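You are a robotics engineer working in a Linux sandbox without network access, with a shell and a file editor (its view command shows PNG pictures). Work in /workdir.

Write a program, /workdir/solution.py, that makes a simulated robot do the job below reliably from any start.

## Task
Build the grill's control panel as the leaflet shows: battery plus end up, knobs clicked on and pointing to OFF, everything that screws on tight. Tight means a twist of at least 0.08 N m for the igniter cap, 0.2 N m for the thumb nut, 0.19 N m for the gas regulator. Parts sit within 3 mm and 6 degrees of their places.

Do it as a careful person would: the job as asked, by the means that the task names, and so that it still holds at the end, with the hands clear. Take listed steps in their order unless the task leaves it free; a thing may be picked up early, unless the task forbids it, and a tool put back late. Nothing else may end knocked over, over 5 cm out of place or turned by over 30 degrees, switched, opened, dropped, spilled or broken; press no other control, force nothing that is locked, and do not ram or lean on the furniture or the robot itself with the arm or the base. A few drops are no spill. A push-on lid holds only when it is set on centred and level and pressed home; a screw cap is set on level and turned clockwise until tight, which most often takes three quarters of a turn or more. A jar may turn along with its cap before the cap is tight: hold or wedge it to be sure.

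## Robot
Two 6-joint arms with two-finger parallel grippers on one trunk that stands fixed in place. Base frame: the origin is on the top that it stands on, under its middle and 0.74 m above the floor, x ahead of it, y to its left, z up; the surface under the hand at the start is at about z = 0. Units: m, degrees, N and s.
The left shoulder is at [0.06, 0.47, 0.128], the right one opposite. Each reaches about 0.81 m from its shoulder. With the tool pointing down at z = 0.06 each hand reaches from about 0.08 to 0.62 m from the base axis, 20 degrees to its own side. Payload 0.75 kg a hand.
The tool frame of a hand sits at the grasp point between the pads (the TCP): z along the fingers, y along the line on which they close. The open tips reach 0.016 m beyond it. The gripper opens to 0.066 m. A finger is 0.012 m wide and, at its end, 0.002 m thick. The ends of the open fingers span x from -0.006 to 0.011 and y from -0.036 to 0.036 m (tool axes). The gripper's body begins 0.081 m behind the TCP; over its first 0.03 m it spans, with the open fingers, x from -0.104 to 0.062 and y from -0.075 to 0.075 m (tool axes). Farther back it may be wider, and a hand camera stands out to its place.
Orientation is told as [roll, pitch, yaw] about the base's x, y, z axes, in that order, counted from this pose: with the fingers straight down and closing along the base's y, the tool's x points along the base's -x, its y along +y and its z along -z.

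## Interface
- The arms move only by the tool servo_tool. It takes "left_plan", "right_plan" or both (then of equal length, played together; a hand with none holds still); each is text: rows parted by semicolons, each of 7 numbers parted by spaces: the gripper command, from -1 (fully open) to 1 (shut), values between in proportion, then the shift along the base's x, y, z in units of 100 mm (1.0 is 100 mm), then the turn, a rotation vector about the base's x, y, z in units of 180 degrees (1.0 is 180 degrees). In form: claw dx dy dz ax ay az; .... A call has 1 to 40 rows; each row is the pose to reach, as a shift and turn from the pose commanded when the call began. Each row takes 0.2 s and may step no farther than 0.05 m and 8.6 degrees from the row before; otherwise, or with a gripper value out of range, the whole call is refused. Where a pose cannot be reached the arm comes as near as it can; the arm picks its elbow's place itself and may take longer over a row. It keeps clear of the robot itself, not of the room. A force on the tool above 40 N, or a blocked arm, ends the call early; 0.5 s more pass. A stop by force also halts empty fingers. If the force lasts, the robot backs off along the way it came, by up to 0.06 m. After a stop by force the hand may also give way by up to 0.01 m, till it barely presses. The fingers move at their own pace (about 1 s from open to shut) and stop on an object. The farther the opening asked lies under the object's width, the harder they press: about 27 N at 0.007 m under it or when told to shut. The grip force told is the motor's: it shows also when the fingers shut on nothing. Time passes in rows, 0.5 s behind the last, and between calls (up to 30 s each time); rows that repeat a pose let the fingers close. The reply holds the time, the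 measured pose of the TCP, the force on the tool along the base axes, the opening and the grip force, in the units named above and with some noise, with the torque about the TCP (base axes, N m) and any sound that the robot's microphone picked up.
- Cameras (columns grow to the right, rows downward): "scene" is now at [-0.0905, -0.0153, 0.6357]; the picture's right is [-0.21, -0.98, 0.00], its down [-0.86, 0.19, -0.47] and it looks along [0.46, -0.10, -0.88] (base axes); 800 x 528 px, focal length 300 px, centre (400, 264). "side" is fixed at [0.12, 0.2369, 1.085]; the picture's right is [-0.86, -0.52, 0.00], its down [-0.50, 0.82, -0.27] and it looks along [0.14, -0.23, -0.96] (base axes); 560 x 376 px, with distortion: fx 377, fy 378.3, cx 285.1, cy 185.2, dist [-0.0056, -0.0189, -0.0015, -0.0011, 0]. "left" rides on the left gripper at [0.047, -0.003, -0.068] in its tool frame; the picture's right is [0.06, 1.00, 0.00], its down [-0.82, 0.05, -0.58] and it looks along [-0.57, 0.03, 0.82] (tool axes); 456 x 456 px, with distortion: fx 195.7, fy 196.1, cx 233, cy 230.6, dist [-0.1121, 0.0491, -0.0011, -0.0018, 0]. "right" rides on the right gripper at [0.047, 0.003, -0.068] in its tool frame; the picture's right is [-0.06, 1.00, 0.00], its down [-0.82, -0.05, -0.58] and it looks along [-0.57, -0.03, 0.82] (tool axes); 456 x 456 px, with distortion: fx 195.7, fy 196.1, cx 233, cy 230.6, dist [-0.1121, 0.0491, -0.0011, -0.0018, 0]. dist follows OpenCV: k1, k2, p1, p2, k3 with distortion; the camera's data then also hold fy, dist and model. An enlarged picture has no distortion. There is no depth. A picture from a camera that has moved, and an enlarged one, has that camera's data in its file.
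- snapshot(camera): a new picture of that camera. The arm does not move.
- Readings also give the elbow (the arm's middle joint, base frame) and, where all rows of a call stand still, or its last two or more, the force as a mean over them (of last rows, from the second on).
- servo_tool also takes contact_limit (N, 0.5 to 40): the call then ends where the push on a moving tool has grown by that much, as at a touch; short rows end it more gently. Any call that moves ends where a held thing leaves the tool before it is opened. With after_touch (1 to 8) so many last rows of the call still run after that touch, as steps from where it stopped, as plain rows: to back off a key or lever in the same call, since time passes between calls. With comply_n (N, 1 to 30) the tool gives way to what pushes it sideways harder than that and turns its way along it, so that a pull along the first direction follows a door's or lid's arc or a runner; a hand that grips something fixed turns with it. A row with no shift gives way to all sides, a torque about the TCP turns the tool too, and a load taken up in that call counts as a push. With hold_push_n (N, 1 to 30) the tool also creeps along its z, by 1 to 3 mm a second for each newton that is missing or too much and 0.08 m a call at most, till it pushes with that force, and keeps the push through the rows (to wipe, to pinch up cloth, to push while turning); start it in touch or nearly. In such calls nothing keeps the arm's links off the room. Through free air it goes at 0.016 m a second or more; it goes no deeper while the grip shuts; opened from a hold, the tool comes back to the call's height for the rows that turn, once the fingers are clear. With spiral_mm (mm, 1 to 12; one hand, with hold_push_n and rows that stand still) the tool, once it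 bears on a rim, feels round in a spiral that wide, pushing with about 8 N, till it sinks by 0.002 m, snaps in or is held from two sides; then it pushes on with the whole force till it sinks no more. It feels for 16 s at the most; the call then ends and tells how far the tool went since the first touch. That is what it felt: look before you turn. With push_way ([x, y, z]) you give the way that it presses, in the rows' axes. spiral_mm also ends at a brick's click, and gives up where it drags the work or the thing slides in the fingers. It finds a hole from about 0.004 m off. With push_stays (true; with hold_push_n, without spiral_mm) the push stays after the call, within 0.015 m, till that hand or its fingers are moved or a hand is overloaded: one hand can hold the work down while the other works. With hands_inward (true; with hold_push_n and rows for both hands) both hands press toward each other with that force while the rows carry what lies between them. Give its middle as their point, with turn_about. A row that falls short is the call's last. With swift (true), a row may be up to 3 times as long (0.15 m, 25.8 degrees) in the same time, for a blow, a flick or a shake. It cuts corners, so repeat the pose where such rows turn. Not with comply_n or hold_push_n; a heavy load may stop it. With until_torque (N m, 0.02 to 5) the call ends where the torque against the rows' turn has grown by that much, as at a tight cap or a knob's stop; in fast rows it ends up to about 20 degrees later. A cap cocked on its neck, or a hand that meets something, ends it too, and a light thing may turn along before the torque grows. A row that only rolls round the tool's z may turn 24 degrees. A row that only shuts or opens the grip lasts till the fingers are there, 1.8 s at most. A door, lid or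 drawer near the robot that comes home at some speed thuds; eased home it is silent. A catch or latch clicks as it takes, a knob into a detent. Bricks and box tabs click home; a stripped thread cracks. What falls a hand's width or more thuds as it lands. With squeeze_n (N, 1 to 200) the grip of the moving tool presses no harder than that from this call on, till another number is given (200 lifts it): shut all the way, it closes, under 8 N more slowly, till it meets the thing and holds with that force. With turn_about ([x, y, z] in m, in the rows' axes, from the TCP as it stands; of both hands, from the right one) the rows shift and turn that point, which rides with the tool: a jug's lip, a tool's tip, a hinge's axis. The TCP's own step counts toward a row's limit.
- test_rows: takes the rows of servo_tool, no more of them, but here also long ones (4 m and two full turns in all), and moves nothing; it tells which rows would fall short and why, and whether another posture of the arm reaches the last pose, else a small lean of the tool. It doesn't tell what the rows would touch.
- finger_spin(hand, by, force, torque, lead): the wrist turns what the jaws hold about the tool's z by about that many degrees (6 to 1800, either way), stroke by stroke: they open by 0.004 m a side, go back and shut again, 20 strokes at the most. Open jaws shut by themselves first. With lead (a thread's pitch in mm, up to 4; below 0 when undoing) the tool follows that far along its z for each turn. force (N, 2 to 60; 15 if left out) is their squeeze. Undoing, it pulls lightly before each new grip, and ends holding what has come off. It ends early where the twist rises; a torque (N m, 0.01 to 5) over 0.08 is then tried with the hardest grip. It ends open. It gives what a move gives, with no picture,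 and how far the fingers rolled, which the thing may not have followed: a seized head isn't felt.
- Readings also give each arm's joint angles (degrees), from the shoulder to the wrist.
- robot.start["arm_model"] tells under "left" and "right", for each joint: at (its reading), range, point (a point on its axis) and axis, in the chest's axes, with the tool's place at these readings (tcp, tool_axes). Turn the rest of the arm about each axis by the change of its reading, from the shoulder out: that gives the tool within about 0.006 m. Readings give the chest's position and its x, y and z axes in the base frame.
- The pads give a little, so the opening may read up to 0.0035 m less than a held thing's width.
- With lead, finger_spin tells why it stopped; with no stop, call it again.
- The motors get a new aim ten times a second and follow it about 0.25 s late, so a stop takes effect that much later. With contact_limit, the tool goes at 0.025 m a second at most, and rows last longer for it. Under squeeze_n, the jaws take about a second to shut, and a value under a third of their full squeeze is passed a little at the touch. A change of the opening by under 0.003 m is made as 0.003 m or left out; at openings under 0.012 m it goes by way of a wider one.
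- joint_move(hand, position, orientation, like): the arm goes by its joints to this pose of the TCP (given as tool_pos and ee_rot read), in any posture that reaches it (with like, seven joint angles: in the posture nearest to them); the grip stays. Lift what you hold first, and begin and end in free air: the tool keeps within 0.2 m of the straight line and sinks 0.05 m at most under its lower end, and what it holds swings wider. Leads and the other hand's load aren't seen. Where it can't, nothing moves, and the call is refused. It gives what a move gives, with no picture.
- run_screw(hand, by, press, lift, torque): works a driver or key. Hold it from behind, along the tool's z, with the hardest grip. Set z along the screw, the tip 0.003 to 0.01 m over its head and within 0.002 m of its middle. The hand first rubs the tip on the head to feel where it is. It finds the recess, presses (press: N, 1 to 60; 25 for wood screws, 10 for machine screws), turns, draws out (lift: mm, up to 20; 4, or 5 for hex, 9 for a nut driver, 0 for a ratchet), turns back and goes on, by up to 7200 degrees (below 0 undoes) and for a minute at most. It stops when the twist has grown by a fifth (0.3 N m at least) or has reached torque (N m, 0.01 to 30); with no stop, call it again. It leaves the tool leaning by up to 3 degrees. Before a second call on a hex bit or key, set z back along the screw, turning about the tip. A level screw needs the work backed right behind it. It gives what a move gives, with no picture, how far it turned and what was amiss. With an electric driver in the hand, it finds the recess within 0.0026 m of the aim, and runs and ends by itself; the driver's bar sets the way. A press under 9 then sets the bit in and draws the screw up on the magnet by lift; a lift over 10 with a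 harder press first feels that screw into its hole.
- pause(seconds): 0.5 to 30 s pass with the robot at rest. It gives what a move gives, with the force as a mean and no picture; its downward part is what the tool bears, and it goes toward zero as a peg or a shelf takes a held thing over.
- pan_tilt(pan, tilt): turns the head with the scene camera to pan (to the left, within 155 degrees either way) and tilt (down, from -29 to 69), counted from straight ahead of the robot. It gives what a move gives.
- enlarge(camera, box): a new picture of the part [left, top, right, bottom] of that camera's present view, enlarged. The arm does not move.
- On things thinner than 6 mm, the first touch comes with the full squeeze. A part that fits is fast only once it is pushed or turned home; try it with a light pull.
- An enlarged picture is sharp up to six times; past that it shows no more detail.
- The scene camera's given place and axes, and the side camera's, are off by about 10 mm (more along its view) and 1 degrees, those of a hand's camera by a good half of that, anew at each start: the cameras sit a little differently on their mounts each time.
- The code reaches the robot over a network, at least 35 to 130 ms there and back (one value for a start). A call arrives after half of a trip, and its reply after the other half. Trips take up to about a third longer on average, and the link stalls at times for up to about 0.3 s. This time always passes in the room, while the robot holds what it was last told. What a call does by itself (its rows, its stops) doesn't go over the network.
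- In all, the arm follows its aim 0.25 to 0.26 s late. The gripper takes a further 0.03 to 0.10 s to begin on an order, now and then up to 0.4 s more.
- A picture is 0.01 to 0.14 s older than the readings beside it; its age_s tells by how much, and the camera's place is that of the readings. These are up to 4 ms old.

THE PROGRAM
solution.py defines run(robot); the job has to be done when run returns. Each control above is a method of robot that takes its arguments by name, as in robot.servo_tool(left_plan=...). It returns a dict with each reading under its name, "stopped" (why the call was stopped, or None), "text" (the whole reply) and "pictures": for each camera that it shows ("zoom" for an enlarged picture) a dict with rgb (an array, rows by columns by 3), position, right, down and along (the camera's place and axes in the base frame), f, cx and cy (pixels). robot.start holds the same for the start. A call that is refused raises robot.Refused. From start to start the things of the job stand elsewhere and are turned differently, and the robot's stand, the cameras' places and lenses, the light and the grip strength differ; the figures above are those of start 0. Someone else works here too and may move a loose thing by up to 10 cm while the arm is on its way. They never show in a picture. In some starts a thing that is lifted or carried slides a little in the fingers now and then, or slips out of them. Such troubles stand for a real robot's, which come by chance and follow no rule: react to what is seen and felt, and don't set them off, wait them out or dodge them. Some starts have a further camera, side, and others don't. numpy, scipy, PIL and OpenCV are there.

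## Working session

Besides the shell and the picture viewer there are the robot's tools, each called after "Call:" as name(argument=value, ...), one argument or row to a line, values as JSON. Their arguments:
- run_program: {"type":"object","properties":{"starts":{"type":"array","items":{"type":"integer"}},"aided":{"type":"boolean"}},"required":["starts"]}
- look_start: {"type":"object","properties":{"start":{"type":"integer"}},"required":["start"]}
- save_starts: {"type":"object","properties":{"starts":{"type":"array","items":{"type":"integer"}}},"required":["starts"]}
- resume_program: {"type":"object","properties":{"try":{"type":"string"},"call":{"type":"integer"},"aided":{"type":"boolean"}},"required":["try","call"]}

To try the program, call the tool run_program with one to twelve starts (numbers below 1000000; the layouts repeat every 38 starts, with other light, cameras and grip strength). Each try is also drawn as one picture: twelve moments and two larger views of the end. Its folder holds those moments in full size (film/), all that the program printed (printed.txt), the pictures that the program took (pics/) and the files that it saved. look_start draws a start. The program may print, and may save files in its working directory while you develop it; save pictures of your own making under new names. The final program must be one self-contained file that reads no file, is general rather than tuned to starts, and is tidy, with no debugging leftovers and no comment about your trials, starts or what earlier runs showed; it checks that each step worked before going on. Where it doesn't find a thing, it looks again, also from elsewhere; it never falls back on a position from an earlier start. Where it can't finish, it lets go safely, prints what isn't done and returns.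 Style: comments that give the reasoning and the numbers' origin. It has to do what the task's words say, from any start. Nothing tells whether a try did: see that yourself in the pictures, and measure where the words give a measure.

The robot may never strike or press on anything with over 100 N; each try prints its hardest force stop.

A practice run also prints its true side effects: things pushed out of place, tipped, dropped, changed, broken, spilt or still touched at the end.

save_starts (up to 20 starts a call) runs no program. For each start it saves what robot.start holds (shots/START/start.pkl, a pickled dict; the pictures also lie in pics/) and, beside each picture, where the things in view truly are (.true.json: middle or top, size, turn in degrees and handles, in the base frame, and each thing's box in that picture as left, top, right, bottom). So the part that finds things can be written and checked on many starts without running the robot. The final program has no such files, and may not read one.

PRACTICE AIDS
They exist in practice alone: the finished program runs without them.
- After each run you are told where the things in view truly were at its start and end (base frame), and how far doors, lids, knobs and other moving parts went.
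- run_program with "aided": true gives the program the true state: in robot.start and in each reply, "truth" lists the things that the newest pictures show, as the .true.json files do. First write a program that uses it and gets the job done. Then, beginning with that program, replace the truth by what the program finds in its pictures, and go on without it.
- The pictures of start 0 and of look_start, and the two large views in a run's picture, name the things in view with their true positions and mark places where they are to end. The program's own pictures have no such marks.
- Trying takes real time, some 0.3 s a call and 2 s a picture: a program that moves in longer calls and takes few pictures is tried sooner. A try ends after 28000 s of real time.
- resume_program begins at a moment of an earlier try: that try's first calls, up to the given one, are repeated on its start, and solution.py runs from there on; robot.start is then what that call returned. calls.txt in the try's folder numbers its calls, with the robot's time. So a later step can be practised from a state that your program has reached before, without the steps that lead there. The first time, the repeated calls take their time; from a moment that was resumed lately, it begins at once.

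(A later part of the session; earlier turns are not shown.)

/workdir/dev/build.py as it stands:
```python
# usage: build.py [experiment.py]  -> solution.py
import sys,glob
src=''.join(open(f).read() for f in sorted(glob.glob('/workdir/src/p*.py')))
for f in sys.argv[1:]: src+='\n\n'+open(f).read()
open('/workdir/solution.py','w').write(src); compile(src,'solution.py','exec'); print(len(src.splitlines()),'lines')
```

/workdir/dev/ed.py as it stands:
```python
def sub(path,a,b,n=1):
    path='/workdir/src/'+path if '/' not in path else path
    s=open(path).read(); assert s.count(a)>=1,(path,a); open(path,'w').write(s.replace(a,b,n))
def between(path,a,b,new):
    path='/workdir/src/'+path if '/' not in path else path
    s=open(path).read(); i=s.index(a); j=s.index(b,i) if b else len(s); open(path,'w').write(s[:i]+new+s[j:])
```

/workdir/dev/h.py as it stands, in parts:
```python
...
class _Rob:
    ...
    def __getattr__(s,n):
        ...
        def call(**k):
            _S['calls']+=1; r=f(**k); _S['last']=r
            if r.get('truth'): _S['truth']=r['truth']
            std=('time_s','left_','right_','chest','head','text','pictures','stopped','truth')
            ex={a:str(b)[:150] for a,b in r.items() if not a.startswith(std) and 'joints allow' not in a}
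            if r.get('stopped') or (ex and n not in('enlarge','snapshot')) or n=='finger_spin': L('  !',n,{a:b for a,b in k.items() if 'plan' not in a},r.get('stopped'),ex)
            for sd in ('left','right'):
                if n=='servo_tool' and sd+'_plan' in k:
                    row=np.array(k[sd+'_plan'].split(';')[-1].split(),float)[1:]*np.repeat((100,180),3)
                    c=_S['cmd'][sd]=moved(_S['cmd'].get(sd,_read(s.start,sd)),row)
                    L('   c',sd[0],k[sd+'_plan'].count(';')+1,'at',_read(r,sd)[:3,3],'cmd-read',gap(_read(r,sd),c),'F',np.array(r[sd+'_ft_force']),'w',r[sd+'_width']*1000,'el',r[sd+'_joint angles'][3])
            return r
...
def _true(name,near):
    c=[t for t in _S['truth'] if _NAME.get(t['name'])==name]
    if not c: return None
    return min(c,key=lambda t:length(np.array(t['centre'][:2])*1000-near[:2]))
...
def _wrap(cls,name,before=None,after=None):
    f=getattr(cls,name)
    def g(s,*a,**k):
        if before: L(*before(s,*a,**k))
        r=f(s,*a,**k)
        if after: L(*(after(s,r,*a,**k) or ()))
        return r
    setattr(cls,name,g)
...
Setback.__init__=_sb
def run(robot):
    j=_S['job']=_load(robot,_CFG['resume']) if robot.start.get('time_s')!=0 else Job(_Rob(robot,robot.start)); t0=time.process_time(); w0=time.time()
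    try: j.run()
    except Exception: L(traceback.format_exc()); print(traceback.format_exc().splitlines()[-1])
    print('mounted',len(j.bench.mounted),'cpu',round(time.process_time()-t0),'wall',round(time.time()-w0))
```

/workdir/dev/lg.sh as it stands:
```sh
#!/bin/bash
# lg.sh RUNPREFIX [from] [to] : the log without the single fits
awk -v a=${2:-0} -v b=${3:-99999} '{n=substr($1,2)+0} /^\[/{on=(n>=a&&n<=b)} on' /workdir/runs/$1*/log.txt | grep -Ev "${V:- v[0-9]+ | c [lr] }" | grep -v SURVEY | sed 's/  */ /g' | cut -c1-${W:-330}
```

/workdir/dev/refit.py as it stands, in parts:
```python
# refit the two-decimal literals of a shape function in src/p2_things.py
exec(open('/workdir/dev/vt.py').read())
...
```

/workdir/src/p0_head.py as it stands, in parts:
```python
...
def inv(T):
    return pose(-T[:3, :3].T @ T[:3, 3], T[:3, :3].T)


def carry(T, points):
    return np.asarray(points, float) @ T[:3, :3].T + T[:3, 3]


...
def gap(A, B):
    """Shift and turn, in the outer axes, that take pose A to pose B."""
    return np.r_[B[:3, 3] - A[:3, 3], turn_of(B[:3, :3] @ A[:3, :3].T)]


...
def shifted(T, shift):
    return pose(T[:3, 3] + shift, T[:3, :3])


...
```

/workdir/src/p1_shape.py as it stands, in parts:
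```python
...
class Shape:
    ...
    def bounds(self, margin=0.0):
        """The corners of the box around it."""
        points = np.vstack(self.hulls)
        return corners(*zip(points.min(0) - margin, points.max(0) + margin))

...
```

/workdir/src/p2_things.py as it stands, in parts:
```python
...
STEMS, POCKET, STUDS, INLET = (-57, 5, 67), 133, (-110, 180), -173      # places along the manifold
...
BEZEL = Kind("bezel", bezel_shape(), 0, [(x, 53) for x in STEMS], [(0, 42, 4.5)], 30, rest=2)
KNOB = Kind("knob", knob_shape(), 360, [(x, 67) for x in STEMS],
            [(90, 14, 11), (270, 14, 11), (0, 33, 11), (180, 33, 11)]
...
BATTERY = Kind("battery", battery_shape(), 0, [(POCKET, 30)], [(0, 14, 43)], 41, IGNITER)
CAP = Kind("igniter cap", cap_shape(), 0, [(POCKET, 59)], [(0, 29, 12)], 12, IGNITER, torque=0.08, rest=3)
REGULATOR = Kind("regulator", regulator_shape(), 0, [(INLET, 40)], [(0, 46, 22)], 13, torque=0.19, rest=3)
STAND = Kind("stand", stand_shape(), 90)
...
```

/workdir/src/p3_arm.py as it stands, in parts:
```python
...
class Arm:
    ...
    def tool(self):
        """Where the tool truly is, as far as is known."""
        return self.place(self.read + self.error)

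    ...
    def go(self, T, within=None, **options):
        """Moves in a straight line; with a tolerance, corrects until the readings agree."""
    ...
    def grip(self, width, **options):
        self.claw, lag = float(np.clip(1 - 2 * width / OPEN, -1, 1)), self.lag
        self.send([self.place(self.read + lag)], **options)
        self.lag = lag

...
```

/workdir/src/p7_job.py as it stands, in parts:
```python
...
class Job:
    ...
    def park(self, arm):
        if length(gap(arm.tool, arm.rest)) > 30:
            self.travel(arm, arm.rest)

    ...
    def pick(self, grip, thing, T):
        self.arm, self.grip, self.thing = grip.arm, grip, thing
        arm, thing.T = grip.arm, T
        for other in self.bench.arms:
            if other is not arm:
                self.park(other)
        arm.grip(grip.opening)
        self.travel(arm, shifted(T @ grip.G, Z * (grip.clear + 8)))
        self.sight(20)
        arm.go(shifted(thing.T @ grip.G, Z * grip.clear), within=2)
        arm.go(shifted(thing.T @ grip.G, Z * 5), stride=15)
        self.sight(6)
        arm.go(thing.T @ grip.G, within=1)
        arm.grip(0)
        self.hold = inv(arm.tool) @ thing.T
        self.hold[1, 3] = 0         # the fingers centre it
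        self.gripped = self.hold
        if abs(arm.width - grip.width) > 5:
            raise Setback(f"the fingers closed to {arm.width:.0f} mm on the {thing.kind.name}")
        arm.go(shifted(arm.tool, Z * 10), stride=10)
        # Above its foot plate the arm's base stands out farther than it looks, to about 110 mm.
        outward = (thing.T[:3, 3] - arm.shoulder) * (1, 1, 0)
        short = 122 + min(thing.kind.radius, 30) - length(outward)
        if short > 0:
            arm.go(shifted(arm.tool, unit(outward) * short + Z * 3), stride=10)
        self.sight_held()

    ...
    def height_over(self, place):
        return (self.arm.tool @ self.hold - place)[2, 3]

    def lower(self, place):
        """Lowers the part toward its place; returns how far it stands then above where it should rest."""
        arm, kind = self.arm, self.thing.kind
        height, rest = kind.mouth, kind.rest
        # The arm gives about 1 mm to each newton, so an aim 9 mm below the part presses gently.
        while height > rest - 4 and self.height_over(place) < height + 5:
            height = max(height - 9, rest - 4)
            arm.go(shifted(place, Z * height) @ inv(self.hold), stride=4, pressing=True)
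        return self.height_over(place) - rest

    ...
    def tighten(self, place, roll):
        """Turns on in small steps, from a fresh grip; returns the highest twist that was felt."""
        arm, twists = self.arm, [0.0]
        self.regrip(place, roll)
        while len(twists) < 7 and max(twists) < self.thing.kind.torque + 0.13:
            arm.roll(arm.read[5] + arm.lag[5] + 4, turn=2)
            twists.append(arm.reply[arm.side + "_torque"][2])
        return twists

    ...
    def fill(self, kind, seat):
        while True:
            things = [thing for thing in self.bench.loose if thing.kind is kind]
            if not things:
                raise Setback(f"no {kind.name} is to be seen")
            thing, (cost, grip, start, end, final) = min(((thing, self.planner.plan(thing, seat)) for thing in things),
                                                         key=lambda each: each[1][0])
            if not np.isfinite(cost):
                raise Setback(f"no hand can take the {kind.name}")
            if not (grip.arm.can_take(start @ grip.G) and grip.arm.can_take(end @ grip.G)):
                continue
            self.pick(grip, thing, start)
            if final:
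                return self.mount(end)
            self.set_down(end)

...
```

View /workdir/runs/033_start0/film.png

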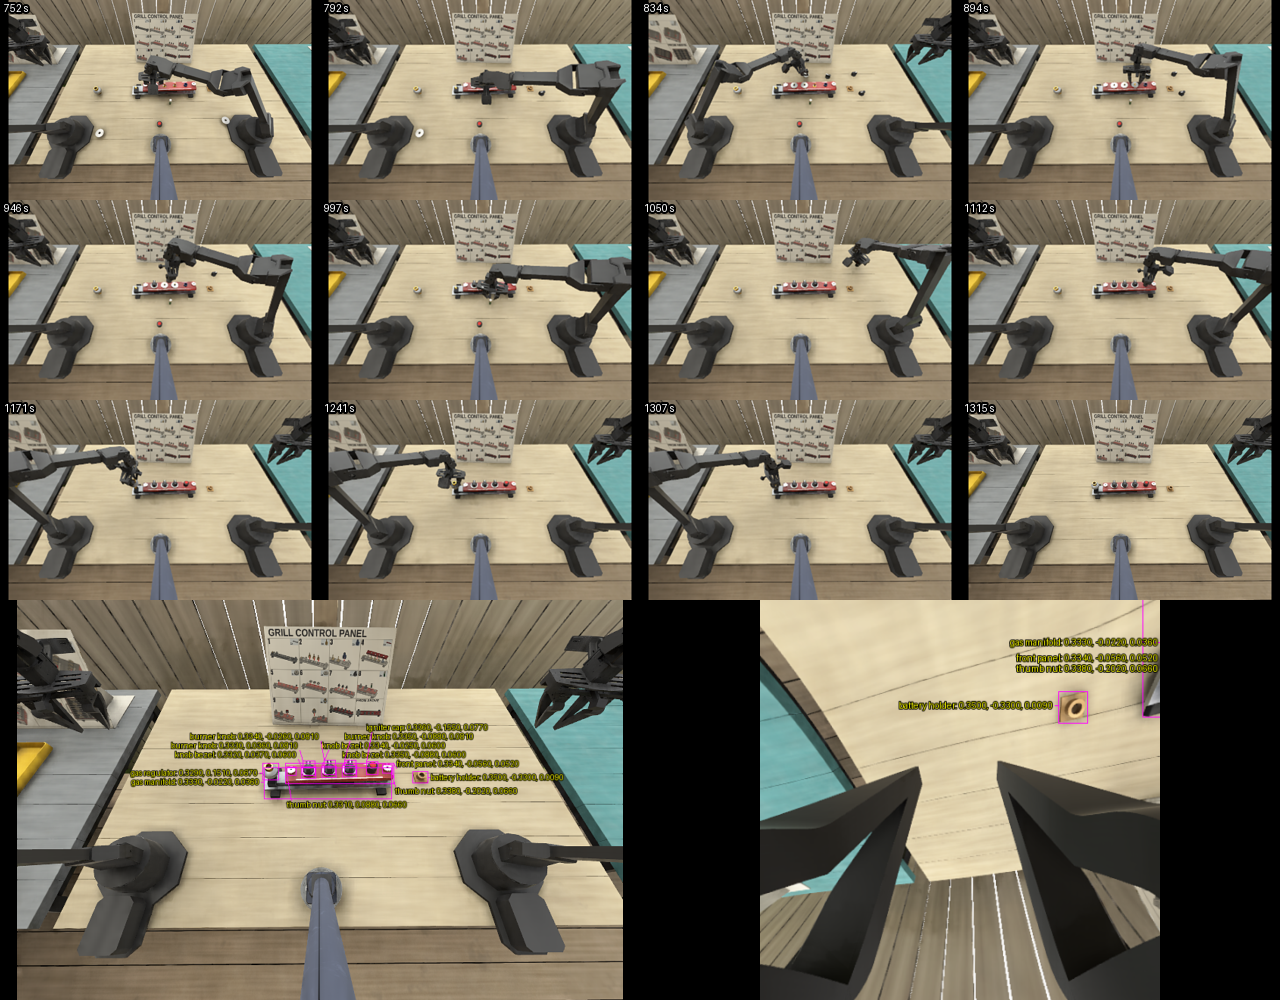

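```bash
cd /workdir && python3 - <<'EOF'
import sys; sys.path.insert(0,'dev')
from ed import *
between('p7_job.py','        while height > rest - 4 and','        return self.height_over(place) - rest','''        for height in np.maximum(np.arange(height - 9, rest - 13, -9), rest - 4):
            arm.go(shifted(place, Z * height) @ inv(self.hold), stride=4, pressing=True)
            if self.height_over(place) > height + 6:
                break
''')
sub('p7_job.py','''        for other in self.bench.arms:
            if other is not arm:
                self.park(other)
''','')
sub('p7_job.py','''            if not (grip.arm.can_take''','''            self.park(self.bench.arms[grip.arm.side == "left"])
            if not (grip.arm.can_take''')
sub('p2_things.py','[(x, 67) for x in STEMS]','[(x, 67.7) for x in STEMS]')
sub('p2_things.py','torque=0.08, rest=3','torque=0.08, rest=4')
sub('p2_things.py','torque=0.19, rest=3','torque=0.19, rest=4')
sub('p7_job.py','len(twists) < 7 and max(twists) < self.thing.kind.torque + 0.13','len(twists) < 8 and max(twists) < self.thing.kind.torque + 0.11')
sub('p7_job.py','arm.lag[5] + 4, turn=2','arm.lag[5] + 3, turn=2')
sub('dev/h.py',"if r.get('stopped') or (ex and n not in('enlarge','snapshot'))","if r.get('stopped') or (ex and n not in('enlarge','snapshot') and 'every row is in reach' not in ex)")
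sub('dev/h.py',"r.get('stopped'),ex)","str(r.get('stopped'))[16:80],ex)")
sub('dev/h.py',"def run(robot):","""def _slide(j):
    t=_true(j.thing.kind.name,(j.arm.tool@j.hold)[:3,3])
    return (carry(inv(j.arm.tool),np.array(t['centre'])*1000)-carry(j.hold,j.thing.kind.shape.bounds().mean(0)),t['tilt']) if t else ''
_wrap(Job,'sight_held',None,lambda s,r:('   held',gap(inv(s.grip.G),s.hold),'w',s.arm.width,'true-est',*_slide(s)))
def run(robot):""")
EOF
python3 dev/build.py dev/h.py
```

```text
1676 lines
```

Call:
run_program(
  starts=[1,2,3,4,5,6,7,8],
  aided=true,
)

```text
start 1: the program ran to its end; ended at 1226 s after 861 calls; force stops 0; side effects: none; picture: runs/034_start1/film.png
truly, at the start (base frame, m): gas manifold middle [0.333, -0.084, 0.036], turned -92.0 degrees; gas valve middle [0.248, 0.221, 0.031], turned -92.0 degrees; knob bezel middle [0.266, 0.383, 0.007], turned 21.0 degrees; gas valve middle [0.486, 0.2, 0.031], turned -30.0 degrees; knob bezel middle [0.378, 0.167, 0.007], turned 20.0 degrees; gas valve middle [0.223, 0.131, 0.031], turned -148.0 degrees; knob bezel middle [0.084, -0.059, 0.007], turned -33.0 degrees; spark igniter middle [0.106, 0.194, 0.026], turned -73.0 degrees; igniter battery middle [0.184, -0.09, 0.025], turned -98.0 degrees; front panel middle [0.462, -0.027, 0.007], turned -89.0 degrees; burner knob middle [0.31, -0.396, 0.013], turned 44.0 degrees; burner knob middle [0.475, -0.429, 0.013], turned -109.0 degrees; burner knob middle [0.259, -0.456, 0.013], turned -9.0 degrees; thumb nut middle [0.538, -0.078, 0.008], turned -33.0 degrees; thumb nut middle [0.16, 0.006, 0.008], turned -49.0 degrees; igniter cap middle [0.175, -0.342, 0.015], turned -43.0 degrees
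truly, at the end (base frame, m): gas manifold middle [0.333, -0.083, 0.036], turned -92.0 degrees; gas valve middle [0.34, -0.088, 0.051], turned -92.0 degrees; knob bezel middle [0.332, -0.087, 0.06], turned -48.0 degrees; gas valve middle [0.342, -0.027, 0.051], turned -92.0 degrees; knob bezel middle [0.335, -0.026, 0.06], turned 137.0 degrees; gas valve middle [0.338, -0.15, 0.051], turned -92.0 degrees; knob bezel middle [0.33, -0.15, 0.06], turned -19.0 degrees; spark igniter middle [0.327, -0.216, 0.046], turned -95.0 degrees; igniter battery middle [0.327, -0.216, 0.055], turned -35.0 degrees; front panel middle [0.331, -0.117, 0.052], turned -92.0 degrees; burner knob middle [0.333, -0.088, 0.081], turned -92.0 degrees; burner knob middle [0.335, -0.026, 0.081], turned -92.0 degrees; burner knob middle [0.331, -0.15, 0.081], turned -92.0 degrees; thumb nut middle [0.325, -0.263, 0.066], turned -70.0 degrees; thumb nut middle [0.337, 0.027, 0.066], turned -45.0 degrees; igniter cap middle [0.327, -0.216, 0.077], turned -63.0 degrees
mounted 16 cpu 86 wall 988

start 2: the program ran to its end; ended at 617 s after 484 calls; force stops 1, the hardest at 47 N; side effects: cp panel is still touched; cp nut1 is still touched; picture: runs/034_start2/film.png
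truly, at the start (base frame, m): gas manifold middle [0.325, -0.086, 0.036], turned -91.0 degrees; gas valve middle [0.078, 0.336, 0.031], turned 116.0 degrees; knob bezel middle [0.096, -0.022, 0.007], turned 15.0 degrees; gas valve middle [0.161, 0.149, 0.031], turned 119.0 degrees; knob bezel middle [0.232, 0.199, 0.007], turned -96.0 degrees; gas valve middle [0.523, 0.284, 0.031], turned 3.0 degrees; knob bezel middle [0.446, 0.171, 0.007], turned 143.0 degrees; spark igniter middle [0.297, 0.41, 0.026], turned -59.0 degrees; igniter battery middle [0.216, -0.348, 0.025], turned -132.0 degrees; front panel middle [0.473, -0.08, 0.007], turned -90.0 degrees; burner knob middle [0.215, -0.115, 0.013], turned 35.0 degrees; burner knob middle [0.149, -0.203, 0.013], turned -117.0 degrees; burner knob middle [0.284, -0.453, 0.013], turned 72.0 degrees; thumb nut middle [0.093, -0.254, 0.008], turned 114.0 degrees; thumb nut middle [0.202, 0.007, 0.008], turned 78.0 degrees; igniter cap middle [0.461, -0.408, 0.015], turned -48.0 degrees
truly, at the end (base frame, m): gas manifold middle [0.325, -0.086, 0.036], turned -91.0 degrees; gas valve middle [0.331, -0.153, 0.051], turned -91.0 degrees; knob bezel middle [0.096, -0.022, 0.007], turned 15.0 degrees; gas valve middle [0.332, -0.091, 0.051], turned -91.0 degrees; knob bezel middle [0.232, 0.199, 0.007], turned -96.0 degrees; gas valve middle [0.334, -0.03, 0.051], turned -90.0 degrees; knob bezel middle [0.446, 0.171, 0.007], turned 143.0 degrees; spark igniter middle [0.325, -0.219, 0.046], turned -91.0 degrees; igniter battery middle [0.216, -0.348, 0.025], turned -132.0 degrees; front panel middle [0.327, -0.122, 0.06], turned -90.0 degrees; burner knob middle [0.215, -0.115, 0.013], turned 35.0 degrees; burner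 knob middle [0.149, -0.203, 0.013], turned -117.0 degrees; burner knob middle [0.284, -0.453, 0.013], turned 72.0 degrees; thumb nut middle [0.326, -0.266, 0.082], turned 103.0 degrees; thumb nut middle [0.327, 0.024, 0.067], turned -23.0 degrees; igniter cap middle [0.461, -0.408, 0.015], turned -48.0 degrees
! 260 the panel is not where it was
! 484 the right arm fell short: stopped in row 4 (right hand): the force on the tool passed its limit at 47 N (the readings are from after the stop); the commanded pose is now the measured one
<run_path>.Setback: the right arm fell short: stopped in row 4 (right hand): the force on the tool passed its limit at 47 N (the readings are from after the stop); the commanded pose is now the measured one
mounted 6 cpu 101 wall 600

start 3: the program ran to its end; ended at 1199 s after 862 calls; force stops 0; side effects: none; picture: runs/034_start3/film.png
truly, at the start (base frame, m): gas manifold middle [0.356, 0.017, 0.036], turned -92.0 degrees; gas valve middle [0.462, 0.356, 0.031], turned -64.0 degrees; knob bezel middle [0.195, 0.364, 0.007], turned -90.0 degrees; gas valve middle [0.253, 0.406, 0.031], turned 177.0 degrees; knob bezel middle [0.194, -0.053, 0.007], turned -28.0 degrees; gas valve middle [0.198, 0.529, 0.031], turned -8.0 degrees; knob bezel middle [0.184, 0.035, 0.007], turned -104.0 degrees; spark igniter middle [0.367, 0.265, 0.026], turned 153.0 degrees; igniter battery middle [0.287, -0.251, 0.025], turned 104.0 degrees; front panel middle [0.519, -0.158, 0.007], turned -87.0 degrees; burner knob middle [0.096, -0.24, 0.013], turned 3.0 degrees; burner knob middle [0.329, -0.308, 0.013], turned -169.0 degrees; burner knob middle [0.217, -0.199, 0.013], turned 52.0 degrees; thumb nut middle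 [0.451, -0.125, 0.008], turned -169.0 degrees; thumb nut middle [0.295, -0.428, 0.008], turned 138.0 degrees; igniter cap middle [0.228, -0.267, 0.015], turned 134.0 degrees
truly, at the end (base frame, m): gas manifold middle [0.355, 0.017, 0.036], turned -92.0 degrees; gas valve middle [0.364, 0.073, 0.051], turned -92.0 degrees; knob bezel middle [0.356, 0.072, 0.06], turned -45.0 degrees; gas valve middle [0.362, 0.012, 0.051], turned -92.0 degrees; knob bezel middle [0.354, 0.012, 0.06], turned -176.0 degrees; knob bezel middle [0.352, -0.051, 0.06], turned 65.0 degrees; spark igniter middle [0.35, -0.117, 0.046], turned 89.0 degrees; igniter battery middle [0.351, -0.116, 0.055], turned -121.0 degrees; front panel middle [0.353, -0.018, 0.052], turned -92.0 degrees; burner knob middle [0.357, 0.074, 0.081], turned -93.0 degrees; burner knob middle [0.353, -0.05, 0.081], turned -92.0 degrees; burner knob middle [0.355, 0.012, 0.081], turned -93.0 degrees; thumb nut middle [0.349, -0.163, 0.066], turned -59.0 degrees; thumb nut middle [0.358, 0.127, 0.066], turned 22.0 degrees; igniter cap middle [0.35, -0.117, 0.077], turned -107.0 degrees; gas regulator middle [0.36, 0.19, 0.067], turned -49.0 degrees
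! 546 the bezel is not where it was
mounted 16 cpu 96 wall 981

start 4: the program ran to its end; ended at 152 s after 127 calls; force stops 0; side effects: none; picture: runs/034_start4/film.png
truly, at the start (base frame, m): gas manifold middle [0.293, 0.135, 0.036], turned -90.0 degrees; gas valve middle [0.491, 0.391, 0.031], turned 4.0 degrees; knob bezel middle [0.179, 0.236, 0.007], turned 101.0 degrees; gas valve middle [0.278, 0.497, 0.031], turned -80.0 degrees; knob bezel middle [0.161, 0.142, 0.007], turned 154.0 degrees; gas valve middle [0.43, 0.568, 0.031], turned 7.0 degrees; knob bezel middle [0.016, 0.158, 0.007], turned 92.0 degrees; spark igniter middle [0.244, 0.411, 0.026], turned -46.0 degrees; igniter battery middle [0.171, -0.008, 0.025], turned -39.0 degrees; front panel middle [0.452, 0.188, 0.007], turned -85.0 degrees; burner knob middle [0.389, -0.195, 0.013], turned -119.0 degrees; burner knob middle [0.109, 0.021, 0.013], turned 152.0 degrees; burner knob middle [0.145, -0.188, 0.013], turned -4.0 degrees; thumb nut middle [0.16, 0.292, 0.008], turned -73.0 degrees; thumb nut middle [0.075, -0.222, 0.008], turned -159.0 degrees; igniter cap middle [0.172, -0.055, 0.015], turned -10.0 degrees
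truly, at the end (base frame, m): gas manifold middle [0.293, 0.135, 0.036], turned -90.0 degrees; gas valve middle [0.491, 0.391, 0.031], turned 4.0 degrees; knob bezel middle [0.179, 0.236, 0.007], turned 101.0 degrees; gas valve middle [0.267, 0.446, 0.012], turned 135.0 degrees; knob bezel middle [0.161, 0.142, 0.007], turned 154.0 degrees; gas valve middle [0.301, 0.191, 0.051], turned -91.0 degrees; knob bezel middle [0.016, 0.158, 0.007], turned 92.0 degrees; spark igniter middle [0.243, 0.41, 0.026], turned -47.0 degrees; igniter battery middle [0.171, -0.008, 0.025], turned -39.0 degrees; front panel middle [0.452, 0.188, 0.007], turned -85.0 degrees; burner knob middle [0.389, -0.195, 0.013], turned -119.0 degrees; burner knob middle [0.109, 0.021, 0.013], turned 152.0 degrees; burner knob middle [0.145, -0.188, 0.013], turned -4.0 degrees; thumb nut middle [0.16, 0.292, 0.008], turned -73.0 degrees; thumb nut middle [0.075, -0.222, 0.008], turned -159.0 degrees; igniter cap middle [0.172, -0.055, 0.015], turned -10.0 degrees
! 127 the left arm stopped: stopped in row 4 (left hand): the held thing left the tool; the commanded pose is now the measured one
<run_path>.Setback: the left arm stopped: stopped in row 4 (left hand): the held thing left the tool; the commanded pose is now the measured one
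mounted 1 cpu 43 wall 209

start 5: the program ran to its end; ended at 1134 s after 783 calls; force stops 0; side effects: none; picture: runs/034_start5/film.png
truly, at the start (base frame, m): gas manifold middle [0.35, 0.079, 0.036], turned -92.0 degrees; gas valve middle [0.176, 0.22, 0.031], turned -115.0 degrees; knob bezel middle [0.22, -0.111, 0.007], turned 99.0 degrees; gas valve middle [0.197, 0.05, 0.031], turned 165.0 degrees; knob bezel middle [0.172, 0.148, 0.007], turned -61.0 degrees; gas valve middle [0.392, 0.316, 0.031], turned -65.0 degrees; knob bezel middle [0.117, 0.067, 0.007], turned 122.0 degrees; spark igniter middle [0.132, 0.316, 0.026], turned 162.0 degrees; igniter battery middle [0.282, -0.179, 0.025], turned -113.0 degrees; front panel middle [0.491, 0.131, 0.007], turned 87.0 degrees; burner knob middle [0.331, -0.364, 0.013], turned 169.0 degrees; burner knob middle [0.527, -0.41, 0.013], turned 115.0 degrees; burner knob middle [0.204, -0.393, 0.013], turned 10.0 degrees; thumb nut middle [0.46, -0.368, 0.008], turned -167.0 degrees; thumb nut middle [0.19, -0.227, 0.008], turned -157.0 degrees; igniter cap middle [0.462, -0.168, 0.015], turned 149.0 degrees
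truly, at the end (base frame, m): gas manifold middle [0.348, 0.079, 0.036], turned -93.0 degrees; gas valve middle [0.355, 0.074, 0.051], turned -93.0 degrees; knob bezel middle [0.348, 0.074, 0.06], turned 50.0 degrees; gas valve middle [0.352, 0.012, 0.051], turned -92.0 degrees; knob bezel middle [0.352, 0.135, 0.06], turned -78.0 degrees; gas valve middle [0.358, 0.135, 0.051], turned -93.0 degrees; knob bezel middle [0.345, 0.011, 0.06], turned -76.0 degrees; spark igniter middle [0.342, -0.054, 0.046], turned -95.0 degrees; igniter battery middle [0.342, -0.054, 0.055], turned -2.0 degrees; front panel middle [0.347, 0.043, 0.052], turned -93.0 degrees; burner knob middle [0.351, 0.135, 0.081], turned -93.0 degrees; burner knob middle [0.348, 0.074, 0.081], turned -93.0 degrees; burner knob middle [0.345, 0.012, 0.081], turned -92.0 degrees; thumb nut middle [0.353, 0.189, 0.066], turned 169.0 degrees; thumb nut middle [0.34, -0.101, 0.066], turned 178.0 degrees; igniter cap middle [0.342, -0.054, 0.077], turned -97.0 degrees
mounted 16 cpu 71 wall 883

start 6: the program ran to its end; ended at 991 s after 721 calls; force stops 0; side effects: none; picture: runs/034_start6/film.png
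truly, at the start (base frame, m): gas manifold middle [0.29, -0.005, 0.036], turned -90.0 degrees; gas valve middle [0.206, 0.434, 0.031], turned -73.0 degrees; knob bezel middle [0.296, 0.383, 0.007], turned 20.0 degrees; gas valve middle [0.331, 0.253, 0.031], turned -71.0 degrees; knob bezel middle [0.188, 0.063, 0.007], turned 165.0 degrees; gas valve middle [0.503, 0.224, 0.031], turned 128.0 degrees; knob bezel middle [0.173, -0.072, 0.007], turned 175.0 degrees; spark igniter middle [0.09, 0.169, 0.026], turned -75.0 degrees; igniter battery middle [0.089, 0.02, 0.025], turned 95.0 degrees; front panel middle [0.438, -0.002, 0.007], turned 107.0 degrees; burner knob middle [0.042, -0.22, 0.013], turned -51.0 degrees; burner knob middle [0.325, -0.394, 0.013], turned 15.0 degrees; burner knob middle [0.215, -0.255, 0.013], turned -74.0 degrees; thumb nut middle [0.419, -0.341, 0.008], turned 44.0 degrees; thumb nut middle [0.041, 0.1, 0.008], turned 145.0 degrees; igniter cap middle [0.154, -0.25, 0.015], turned 17.0 degrees
truly, at the end (base frame, m): gas manifold middle [0.29, -0.005, 0.036], turned -90.0 degrees; gas valve middle [0.297, -0.072, 0.051], turned -90.0 degrees; knob bezel middle [0.29, 0.053, 0.06], turned 35.0 degrees; gas valve middle [0.298, 0.052, 0.051], turned -90.0 degrees; knob bezel middle [0.289, -0.009, 0.06], turned 149.0 degrees; knob bezel middle [0.288, -0.072, 0.06], turned -161.0 degrees; spark igniter middle [0.29, -0.137, 0.046], turned -90.0 degrees; igniter battery middle [0.124, 0.039, 0.007], turned 115.0 degrees; front panel middle [0.289, -0.039, 0.052], turned -90.0 degrees; burner knob middle [0.29, -0.072, 0.081], turned -90.0 degrees; burner knob middle [0.291, 0.052, 0.081], turned -90.0 degrees; burner knob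 middle [0.29, -0.01, 0.081], turned -90.0 degrees; thumb nut middle [0.29, 0.105, 0.066], turned 49.0 degrees; thumb nut middle [0.29, -0.185, 0.066], turned -107.0 degrees; igniter cap middle [0.154, -0.25, 0.015], turned 17.0 degrees; gas regulator middle [0.246, 0.243, 0.027], turned 166.0 degrees
! 721 the left arm stopped: stopped in row 5 (left hand): the held thing left the tool; the commanded pose is now the measured one
<run_path>.Setback: the left arm stopped: stopped in row 5 (left hand): the held thing left the tool; the commanded pose is now the measured one
mounted 13 cpu 85 wall 813

start 7: the program ran to its end; ended at 1239 s after 810 calls; force stops 0; side effects: none; picture: runs/034_start7/film.png
truly, at the start (base frame, m): gas manifold middle [0.34, 0.045, 0.036], turned -90.0 degrees; gas valve middle [0.243, 0.338, 0.031], turned 112.0 degrees; knob bezel middle [0.187, 0.106, 0.007], turned -48.0 degrees; gas valve middle [0.089, 0.301, 0.031], turned 127.0 degrees; knob bezel middle [0.224, -0.049, 0.007], turned 163.0 degrees; gas valve middle [0.246, 0.024, 0.031], turned 105.0 degrees; knob bezel middle [0.102, -0.01, 0.007], turned 92.0 degrees; spark igniter middle [0.31, 0.3, 0.026], turned 174.0 degrees; igniter battery middle [0.423, -0.176, 0.025], turned 167.0 degrees; front panel middle [0.507, 0.147, 0.007], turned -95.0 degrees; burner knob middle [0.249, -0.263, 0.013], turned 153.0 degrees; burner knob middle [0.168, -0.146, 0.013], turned -123.0 degrees; burner knob middle [0.412, -0.227, 0.013], turned -76.0 degrees; thumb nut middle [0.241, 0.172, 0.008], turned -92.0 degrees; thumb nut middle [0.16, 0.004, 0.008], turned 107.0 degrees; igniter cap middle [0.359, -0.362, 0.015], turned 132.0 degrees
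truly, at the end (base frame, m): gas manifold middle [0.339, 0.046, 0.036], turned -90.0 degrees; gas valve middle [0.346, 0.102, 0.051], turned -90.0 degrees; knob bezel middle [0.337, 0.103, 0.06], turned -66.0 degrees; gas valve middle [0.346, -0.021, 0.051], turned -90.0 degrees; knob bezel middle [0.339, 0.041, 0.06], turned 148.0 degrees; gas valve middle [0.346, 0.041, 0.051], turned -90.0 degrees; knob bezel middle [0.339, -0.02, 0.06], turned -73.0 degrees; spark igniter middle [0.339, -0.087, 0.046], turned -92.0 degrees; igniter battery middle [0.339, -0.088, 0.055], turned -62.0 degrees; front panel middle [0.339, 0.011, 0.052], turned -90.0 degrees; burner knob middle [0.339, 0.041, 0.081], turned -90.0 degrees; burner knob middle [0.339, 0.102, 0.081], turned -89.0 degrees; burner knob middle [0.339, -0.021, 0.081], turned -89.0 degrees; thumb nut middle [0.338, 0.156, 0.066], turned -102.0 degrees; thumb nut middle [0.34, -0.134, 0.066], turned 54.0 degrees; igniter cap middle [0.339, -0.087, 0.077], turned -169.0 degrees
mounted 16 cpu 78 wall 997

start 8: the program ran to its end; ended at 147 s after 112 calls; force stops 0; side effects: none; picture: runs/034_start8/film.png
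truly, at the start (base frame, m): gas manifold middle [0.348, -0.073, 0.036], turned -92.0 degrees; gas valve middle [0.179, 0.142, 0.031], turned -45.0 degrees; knob bezel middle [0.212, 0.372, 0.007], turned 147.0 degrees; gas valve middle [0.368, 0.2, 0.031], turned 138.0 degrees; knob bezel middle [0.344, 0.336, 0.007], turned -70.0 degrees; gas valve middle [0.343, 0.448, 0.031], turned -75.0 degrees; knob bezel middle [0.138, -0.018, 0.007], turned 65.0 degrees; spark igniter middle [0.104, 0.273, 0.026], turned 139.0 degrees; igniter battery middle [0.218, -0.172, 0.025], turned -73.0 degrees; front panel middle [0.464, -0.094, 0.007], turned -89.0 degrees; burner knob middle [0.241, -0.256, 0.013], turned -64.0 degrees; burner knob middle [0.26, -0.372, 0.013], turned 108.0 degrees; burner knob middle [0.338, -0.394, 0.013], turned -1.0 degrees; thumb nut middle [0.533, -0.177, 0.008], turned -171.0 degrees; thumb nut middle [0.263, -0.569, 0.008], turned 81.0 degrees; igniter cap middle [0.531, -0.337, 0.015], turned -104.0 degrees
truly, at the end (base frame, m): gas manifold middle [0.348, -0.073, 0.036], turned -92.0 degrees; gas valve middle [0.179, 0.142, 0.031], turned -45.0 degrees; knob bezel middle [0.212, 0.372, 0.007], turned 147.0 degrees; gas valve middle [0.387, 0.125, 0.014], turned 86.0 degrees; knob bezel middle [0.344, 0.336, 0.007], turned -70.0 degrees; gas valve middle [0.358, -0.016, 0.051], turned -92.0 degrees; knob bezel middle [0.138, -0.018, 0.007], turned 65.0 degrees; spark igniter middle [0.104, 0.273, 0.026], turned 139.0 degrees; igniter battery middle [0.218, -0.172, 0.025], turned -73.0 degrees; front panel middle [0.464, -0.094, 0.007], turned -89.0 degrees; burner knob middle [0.241, -0.256, 0.013], turned -64.0 degrees;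 burner knob middle [0.26, -0.372, 0.013], turned 108.0 degrees; burner knob middle [0.338, -0.394, 0.013], turned -1.0 degrees; thumb nut middle [0.533, -0.177, 0.008], turned -171.0 degrees; thumb nut middle [0.263, -0.569, 0.008], turned 81.0 degrees; igniter cap middle [0.531, -0.337, 0.015], turned -104.0 degrees
! 112 the left arm stopped: stopped in row 5 (left hand): the held thing left the tool; the commanded pose is now the measured one
<run_path>.Setback: the left arm stopped: stopped in row 5 (left hand): the held thing left the tool; the commanded pose is now the measured one
mounted 1 cpu 40 wall 188
```

```bash
cd /workdir && for s in 4 6 8; do echo "== $s"; V=XXX W=200 dev/lg.sh 034_start$s | grep -B14 -m1 'SETBACK.*held thing' | grep -v ' v[0-9]'; done; echo; for s in 1 2 3 4 5 6 7 8; do python3 - $s <<'EOF'
import sys,re,numpy as np
s=sys.argv[1]; last=None
for l in open(f'/workdir/runs/034_start{s}/log.txt'):
    if 'PICK' in l: last=None; pk=' '.join(l.split()[:7])
    m=re.match(r'\[(\d+)\]\s+held \[(.*?)\] w ([\d.]+) true-est \[(.*?)\] (\d+)',l)
    if m:
        h=np.array(m.group(2).split(),float); e=np.array(m.group(4).split(),float); t=int(m.group(5))
        if last is not None and (abs(h-last[0]).max()>1.2 or abs(e-last[1]).max()>3 or t>2): print(s,pk,m.group(1),'dh',(h-last[0]).round(1),'derr',(e-last[1]).round(1),'tilt',t)
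        last=h,e
EOF
done
```

```text
== 4
[120] c l 2 at [270.1 500.8 85.7] cmd-read [ 2.3 -1. -4.1 -0.8 0.1 0.2] F [ 0.2 -0.1 4.3] w 41.2 el 138.9
[121] c l 6 at [269.8 500. 38.4] cmd-read [ 1.9 -0.6 -5.1 -0.9 -0. 0.2] F [1. 0.9 4.1] w 41.2 el 144.2
[123] c l 2 at [269.8 500.2 32. ] cmd-read [ 2.2 -1. -4.1 -0.4 0.2 -0.2] F [ 2. -0.2 3.8] w 41.2 el 145.0
[124] c l 1 at [269.7 499.9 31.8] cmd-read [ 2.3 -0.7 -3.9 -0.8 0.2 -0.3] F [0.4 0.4 6.3] w 21.2 el 145.0
[125] c l 4 at [268.8 499.1 40.8] cmd-read [ 7.2 0.4 2. -0.7 -1.1 0.1] F [-1.1 -1.3 -4.9] w 21.2 el 144.3
[126] held [-0.2 0.1 -0.8 -0.2 -0.1 -0. ] w 21.2 true-est [-3.8 2.9 1.7] 0
[126] picked w 21.2 F 33.1 hold-nominal [-0.2 0.1 -0.8 -0.2 -0.1 -0. ]
[126] ALIGN [ 5. -0. 20.] q [ -55.5 17.6 101.2 0.1 60.9 -144.5]
[127] ! servo_tool {} (left hand): the held thing left the tool; the commanded pose i {}
[127] c l 13 at [291.3 476.2 150.6] cmd-read [ 7.2 -306. -19.2 -1.5 -1.3 -10.6] F [ 1.4 -1. 0.7] w 0.0 el 127.0
[127] SETBACK the left arm stopped: stopped in row 4 (left hand): the held thing left the tool; the commanded pose is now the measured one
== 6
[713] c l 2 at [95.4 26.5 74.9] cmd-read [ 3.9 -6.4 6.7 -45. -11.1 -77.5] F [0.7 0.2 2.3] w 33.9 el 92.5
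[714] c l 2 at [94.9 26.2 65.4] cmd-read [ 4. -6.1 7.2 -44.7 -11.3 -77.6] F [ 1. -1. 1.8] w 33.9 el 93.5
[716] c l 2 at [93.7 26.6 61.9] cmd-read [ 6.8 -6.5 7.9 -45.5 -10.8 -77.3] F [-1.3 3.2 1.2] w 33.9 el 93.5
[717] c l 2 at [95.3 26.5 61.5] cmd-read [ 7.9 -8.2 9.4 -45.9 -11.2 -77.2] F [-1.6 7.1 0.8] w 33.9 el 93.3
[718] c l 1 at [95.4 26.4 61.5] cmd-read [ 7.8 -8.1 9.4 -45.8 -11.2 -77.1] F [-1.6 4.1 -0.4] w 12.6 el 93.2
[719] c l 4 at [95.5 27.2 68.5] cmd-read [ 8.5 -9.4 21.3 -46.4 -12.2 -77.4] F [ 0.2 -1.2 -5.8] w 12.6 el 92.8
[720] held [ 0.5 0.1 -0.1 -0.2 0.1 -0.1] w 12.6 true-est [-3. 0.5 2.9] 0
[720] picked w 12.6 F 27.9 hold-nominal [ 0.5 0.1 -0.1 -0.2 0.1 -0.1]
[720] ALIGN [133. 0. 30.] q [-67.9 43.6 54. -5. 52.6 9.6]
[721] ! servo_tool {} (left hand): the held thing left the tool; the commanded pose i {}
[721] c l 17 at [120.9 0.5 179.2] cmd-read [ 182.8 -153.8 -0.4 -21.9 -38.2 -2.7] F [-0.7 1. -0.6] w 0.0 el 74.5
[721] SETBACK the left arm stopped: stopped in row 5 (left hand): the held thing left the tool; the commanded pose is now the measured one
== 8
[105] c l 2 at [376.9 204.7 87.1] cmd-read [ 0.8 -1.8 -8.4 1. -0.7 -0.9] F [ 1.8 -1. 3.4] w 41.3 el 82.4
[106] c l 6 at [377.4 204.2 39.2] cmd-read [ 1.1 -1.9 -8.5 1.2 -0.7 -0.5] F [2.7 0.2 3. ] w 41.3 el 86.2
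[108] c l 2 at [376.9 204.8 35.7] cmd-read [ 1.8 -1.7 -8.4 0.9 -0.7 0.2] F [ 1.6 -0.6 2.4] w 41.3 el 86.2
[109] c l 1 at [376.7 204.7 33.8] cmd-read [ 2. -1.6 -6.5 1. -0.6 -0.2] F [ 3.8 -3.5 4.4] w 21.1 el 86.6
[110] c l 5 at [375.8 205.7 41.1] cmd-read [ 5.8 -5. 7.4 -0.6 -2.6 -0.2] F [-0.1 0. -7.1] w 21.1 el 85.6
[111] held [-0. 0.1 -1.9 0.1 -0.2 -0.1] w 21.1 true-est [2.3 1.6 3. ] 1
[111] picked w 21.1 F 32.8 hold-nominal [-0. 0.1 -1.9 0.1 -0.2 -0.1]
[111] ALIGN [ 5. 0. 20.] q [ -59.5 51.3 43.6 -8.8 72.5 -145.1]
[112] ! servo_tool {} (left hand): the held thing left the tool; the commanded pose i {}
[112] c l 22 at [381.1 190.5 150.2] cmd-read [ -28.3 -225.2 -3.9 0.5 2. 120.6] F [ 8.1 -6.3 1.9] w 0.0 el 71.7
[112] SETBACK the left arm stopped: stopped in row 5 (left hand): the held thing left the tool; the commanded pose is now the measured one

1 [75] PICK valve left tilt -5 w 90 dh [-0.1  0.1  0.   0.   0.   0.2] derr [-2.2  1.9  1.9] tilt 8
1 [109] PICK valve left tilt -15 w 121 dh [-0.1 -0.   0.1  0.   0.   0. ] derr [0.3 0.8 1.7] tilt 12
1 [263] PICK thumb nut left tilt 10 275 dh [-0.1  0.   0.1 -0.1  0.1  0. ] derr [ 0.1  5.  -2.6] tilt 1
1 [284] PICK thumb nut left tilt 0 296 dh [ 0.   0.  -0.1  0.  -0.   0. ] derr [ 1.  -4.4  2.1] tilt 0
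1 [392] PICK thumb nut right tilt -15 409 dh [-0.1  0.1  0.2  0.1  0.1 -0.1] derr [-3.2 -0.1  0.3] tilt 0
1 [521] PICK bezel left tilt -5 w 533 dh [ 0.   0.   0.2 -0.1 -0.3  0. ] derr [ 2.  -2.9  0.2] tilt 4
1 [548] PICK bezel left tilt -25 w 561 dh [ 0.2  0.  -0.1  0.   0.   0. ] derr [-1.6 -2.9  1.7] tilt 5
1 [636] PICK knob right tilt 0 w 648 dh [-0.2  0.   0.1  0.   0.   0.1] derr [-4.1  0.9  0.8] tilt 0
1 [663] PICK knob right tilt 0 w 675 dh [-0.2 -0.1  0.2  0.1 -0.1  0.1] derr [-3.2  1.3  0.7] tilt 1
2 [90] PICK valve left tilt 0 w 103 dh [ 0.4 -0.  -0.4  0.   0.  -0.3] derr [-6.9  2.6  2.4] tilt 7
2 [120] PICK valve left tilt 15 w 136 dh [-0.1  0.2 -0.2 -0.2 -0.1 -0.2] derr [ 5.3 -9.   2.4] tilt 1
2 [159] PICK valve left tilt 20 w 173 dh [-0.4  0.1 -0.1  0.  -0.2  0.1] derr [-0.2 -7.9 -0.1] tilt 1
2 [182] PICK valve right tilt 0 w 196 dh [ 0.1  0.  -0.2  0.1 -0.1  0. ] derr [ 4.4 -3.1  0.5] tilt 0
2 [209] PICK igniter left tilt 5 w 221 dh [-0.2  0.1 -0.1 -0.2 -0.2 -0.1] derr [ 0.6 -3.8  2.3] tilt 0
2 [230] PICK igniter right tilt 0 w 244 dh [0.  0.  0.1 0.1 0.1 0. ] derr [3.8 6.2 1.2] tilt 1
2 [462] PICK thumb nut right tilt 0 476 dh [ 0.1  0.  -0.2  0.   0.   0. ] derr [-3.1 -0.6 -0.2] tilt 1
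3 [109] PICK valve left tilt 0 w 121 dh [-0.1  0.   0.1  0.   0.1  0.1] derr [5.  2.3 1. ] tilt 0
3 [161] PICK valve left tilt -10 w 173 dh [ 0.1  0.1  0.  -0.2  0.   0.2] derr [ 1.7 -6.  -0.4] tilt 10
3 [189] PICK igniter left tilt -25 w 201 dh [ 0.1 -0.   0.   0.  -0.2 -0.1] derr [ 0.9 -2.3  1.3] tilt 11
3 [251] PICK thumb nut right tilt 5 263 dh [-0.3  0.1  0.1  0.   0.   0. ] derr [-7.4 -2.2 -2.2] tilt 0
3 [374] PICK thumb nut right tilt 0 386 dh [-0.5  0.   0.4 -0.1 -0.9  0. ] derr [ 2.  -7.5 -0.8] tilt 0
3 [481] PICK bezel left tilt 0 w 493 dh [-0.1  0.   0.1 -0.4 -0.3  0. ] derr [ 4.  -3.5  0.3] tilt 1
3 [512] PICK bezel right tilt -10 w 526 dh [ 0.1 -0.1 -0.1 -0.1 -0.2  0. ] derr [ 4.9 -5.8  0.6] tilt 1
3 [583] PICK bezel left tilt 30 w 595 dh [ 0.1 -0.1 -0.2  0.   0.1  0. ] derr [-4.5  0.9 -2.5] tilt 4
3 [583] PICK bezel left tilt 30 w 598 dh [-0.1  0.1  0.1  0.  -0.1  0. ] derr [0.2 0.2 0.1] tilt 4
3 [611] PICK knob right tilt 20 w 623 dh [-0.2  0.   0.   0.   0.  -0.1] derr [-6.9 -1.1 -1.8] tilt 0
3 [638] PICK knob right tilt 5 w 651 dh [-0.1  0.   0.1  0.1 -0.1  0. ] derr [-6.  -3.9  0.5] tilt 0
3 [666] PICK knob right tilt 0 w 681 dh [0.1 0.  0.  0.  0.  0. ] derr [ 4.1  1.2 -0.7] tilt 1
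3 [696] PICK battery right tilt 0 w 708 dh [ 0.1  0.  -0.1  0.   0.1  0. ] derr [3.5 6.7 0.3] tilt 1
3 [726] PICK igniter cap right tilt 0 741 dh [ 0.1  0.   0.  -0.   0.   0. ] derr [2.5 5.4 0.8] tilt 1
4 [90] PICK valve left tilt 0 w 103 dh [ 0.4  0.1 -0.5 -0.  -0.2  0.2] derr [ 4.7 -1.3 -0.1] tilt 1
5 [177] PICK panel left tilt 5 w 192 dh [ 0.   0.  -0.3  0.1  0.1 -0.1] derr [3.9 0.7 0.7] tilt 1
5 [416] PICK bezel left tilt 5 w 428 dh [ 0.3  0.1  2.6 -0.4  3.7  0. ] derr [-0.3  1.   0.4] tilt 4
5 [559] PICK knob right tilt 15 w 571 dh [ 1.4 -0.   4.5  0.2  3.7 -0.2] derr [2.  1.9 2.8] tilt 4
5 [559] PICK knob right tilt 15 w 575 dh [0.  0.  0.1 0.1 0.  0. ] derr [-0.2 -0.6 -0.6] tilt 3
6 [104] PICK valve left tilt 0 w 116 dh [ 0.1 -0.  -0.3  0.1 -0.1 -0.1] derr [4.4 3.2 0.3] tilt 0
6 [131] PICK valve left tilt 15 w 144 dh [ 0.  -0.1  0.4  0.1  0.3  0. ] derr [-6.6 -1.2 -0.7] tilt 1
6 [154] PICK valve left tilt -10 w 166 dh [ 0.   0.1  0.  -0.1  0.   0.1] derr [-0.3 -5.8 -1. ] tilt 9
6 [180] PICK igniter left tilt 20 w 192 dh [ 0.1  0.1  0.1 -0.4  0.3  0.9] derr [-4.5  3.6 -0.6] tilt 1
6 [203] PICK igniter right tilt 0 w 215 dh [ 0.   0.  -0.1 -0.3  0.3  0.1] derr [ 3.8 -0.2 -0.3] tilt 1
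6 [227] PICK panel right tilt 10 w 240 dh [ 0.2 -0.1  0.1 -0.1  0.  -0.1] derr [ 0.3  6.4 -1.7] tilt 2
6 [256] PICK thumb nut right tilt 0 268 dh [-0.   0.   0.   0.  -0.1  0. ] derr [-4.6  1.  -0.2] tilt 0
6 [281] PICK thumb nut left tilt 0 293 dh [-0.1  0.1  0.2  0.1  0.   0. ] derr [ 4.7  3.2 -0.4] tilt 2
6 [401] PICK thumb nut left tilt 35 413 dh [-0.1 -0.1  0.2  0.  -0.1  0. ] derr [-3.5  3.6 -1.9] tilt 1
6 [567] PICK bezel left tilt 5 w 579 dh [ 0.1  0.1  0.   0.3 -0.2  0. ] derr [-0.9  0.9  0.7] tilt 3
6 [623] PICK knob right tilt 5 w 640 dh [-0.5 -0.1  1.4  0.2  1.1  0.2] derr [ 0.  -0.5 -1.8] tilt 1
7 [82] PICK valve left tilt 0 w 94 dh [ 0.  -0.1 -0.1  0.  -0.1 -0.3] derr [ 0.  -4.4 -0.1] tilt 0
8 [73] PICK valve left tilt 0 w 85 dh [-0.1 -0.2  0.1  0.1  0.  -0.1] derr [ 0.8 -4.3  1. ] tilt 2
```

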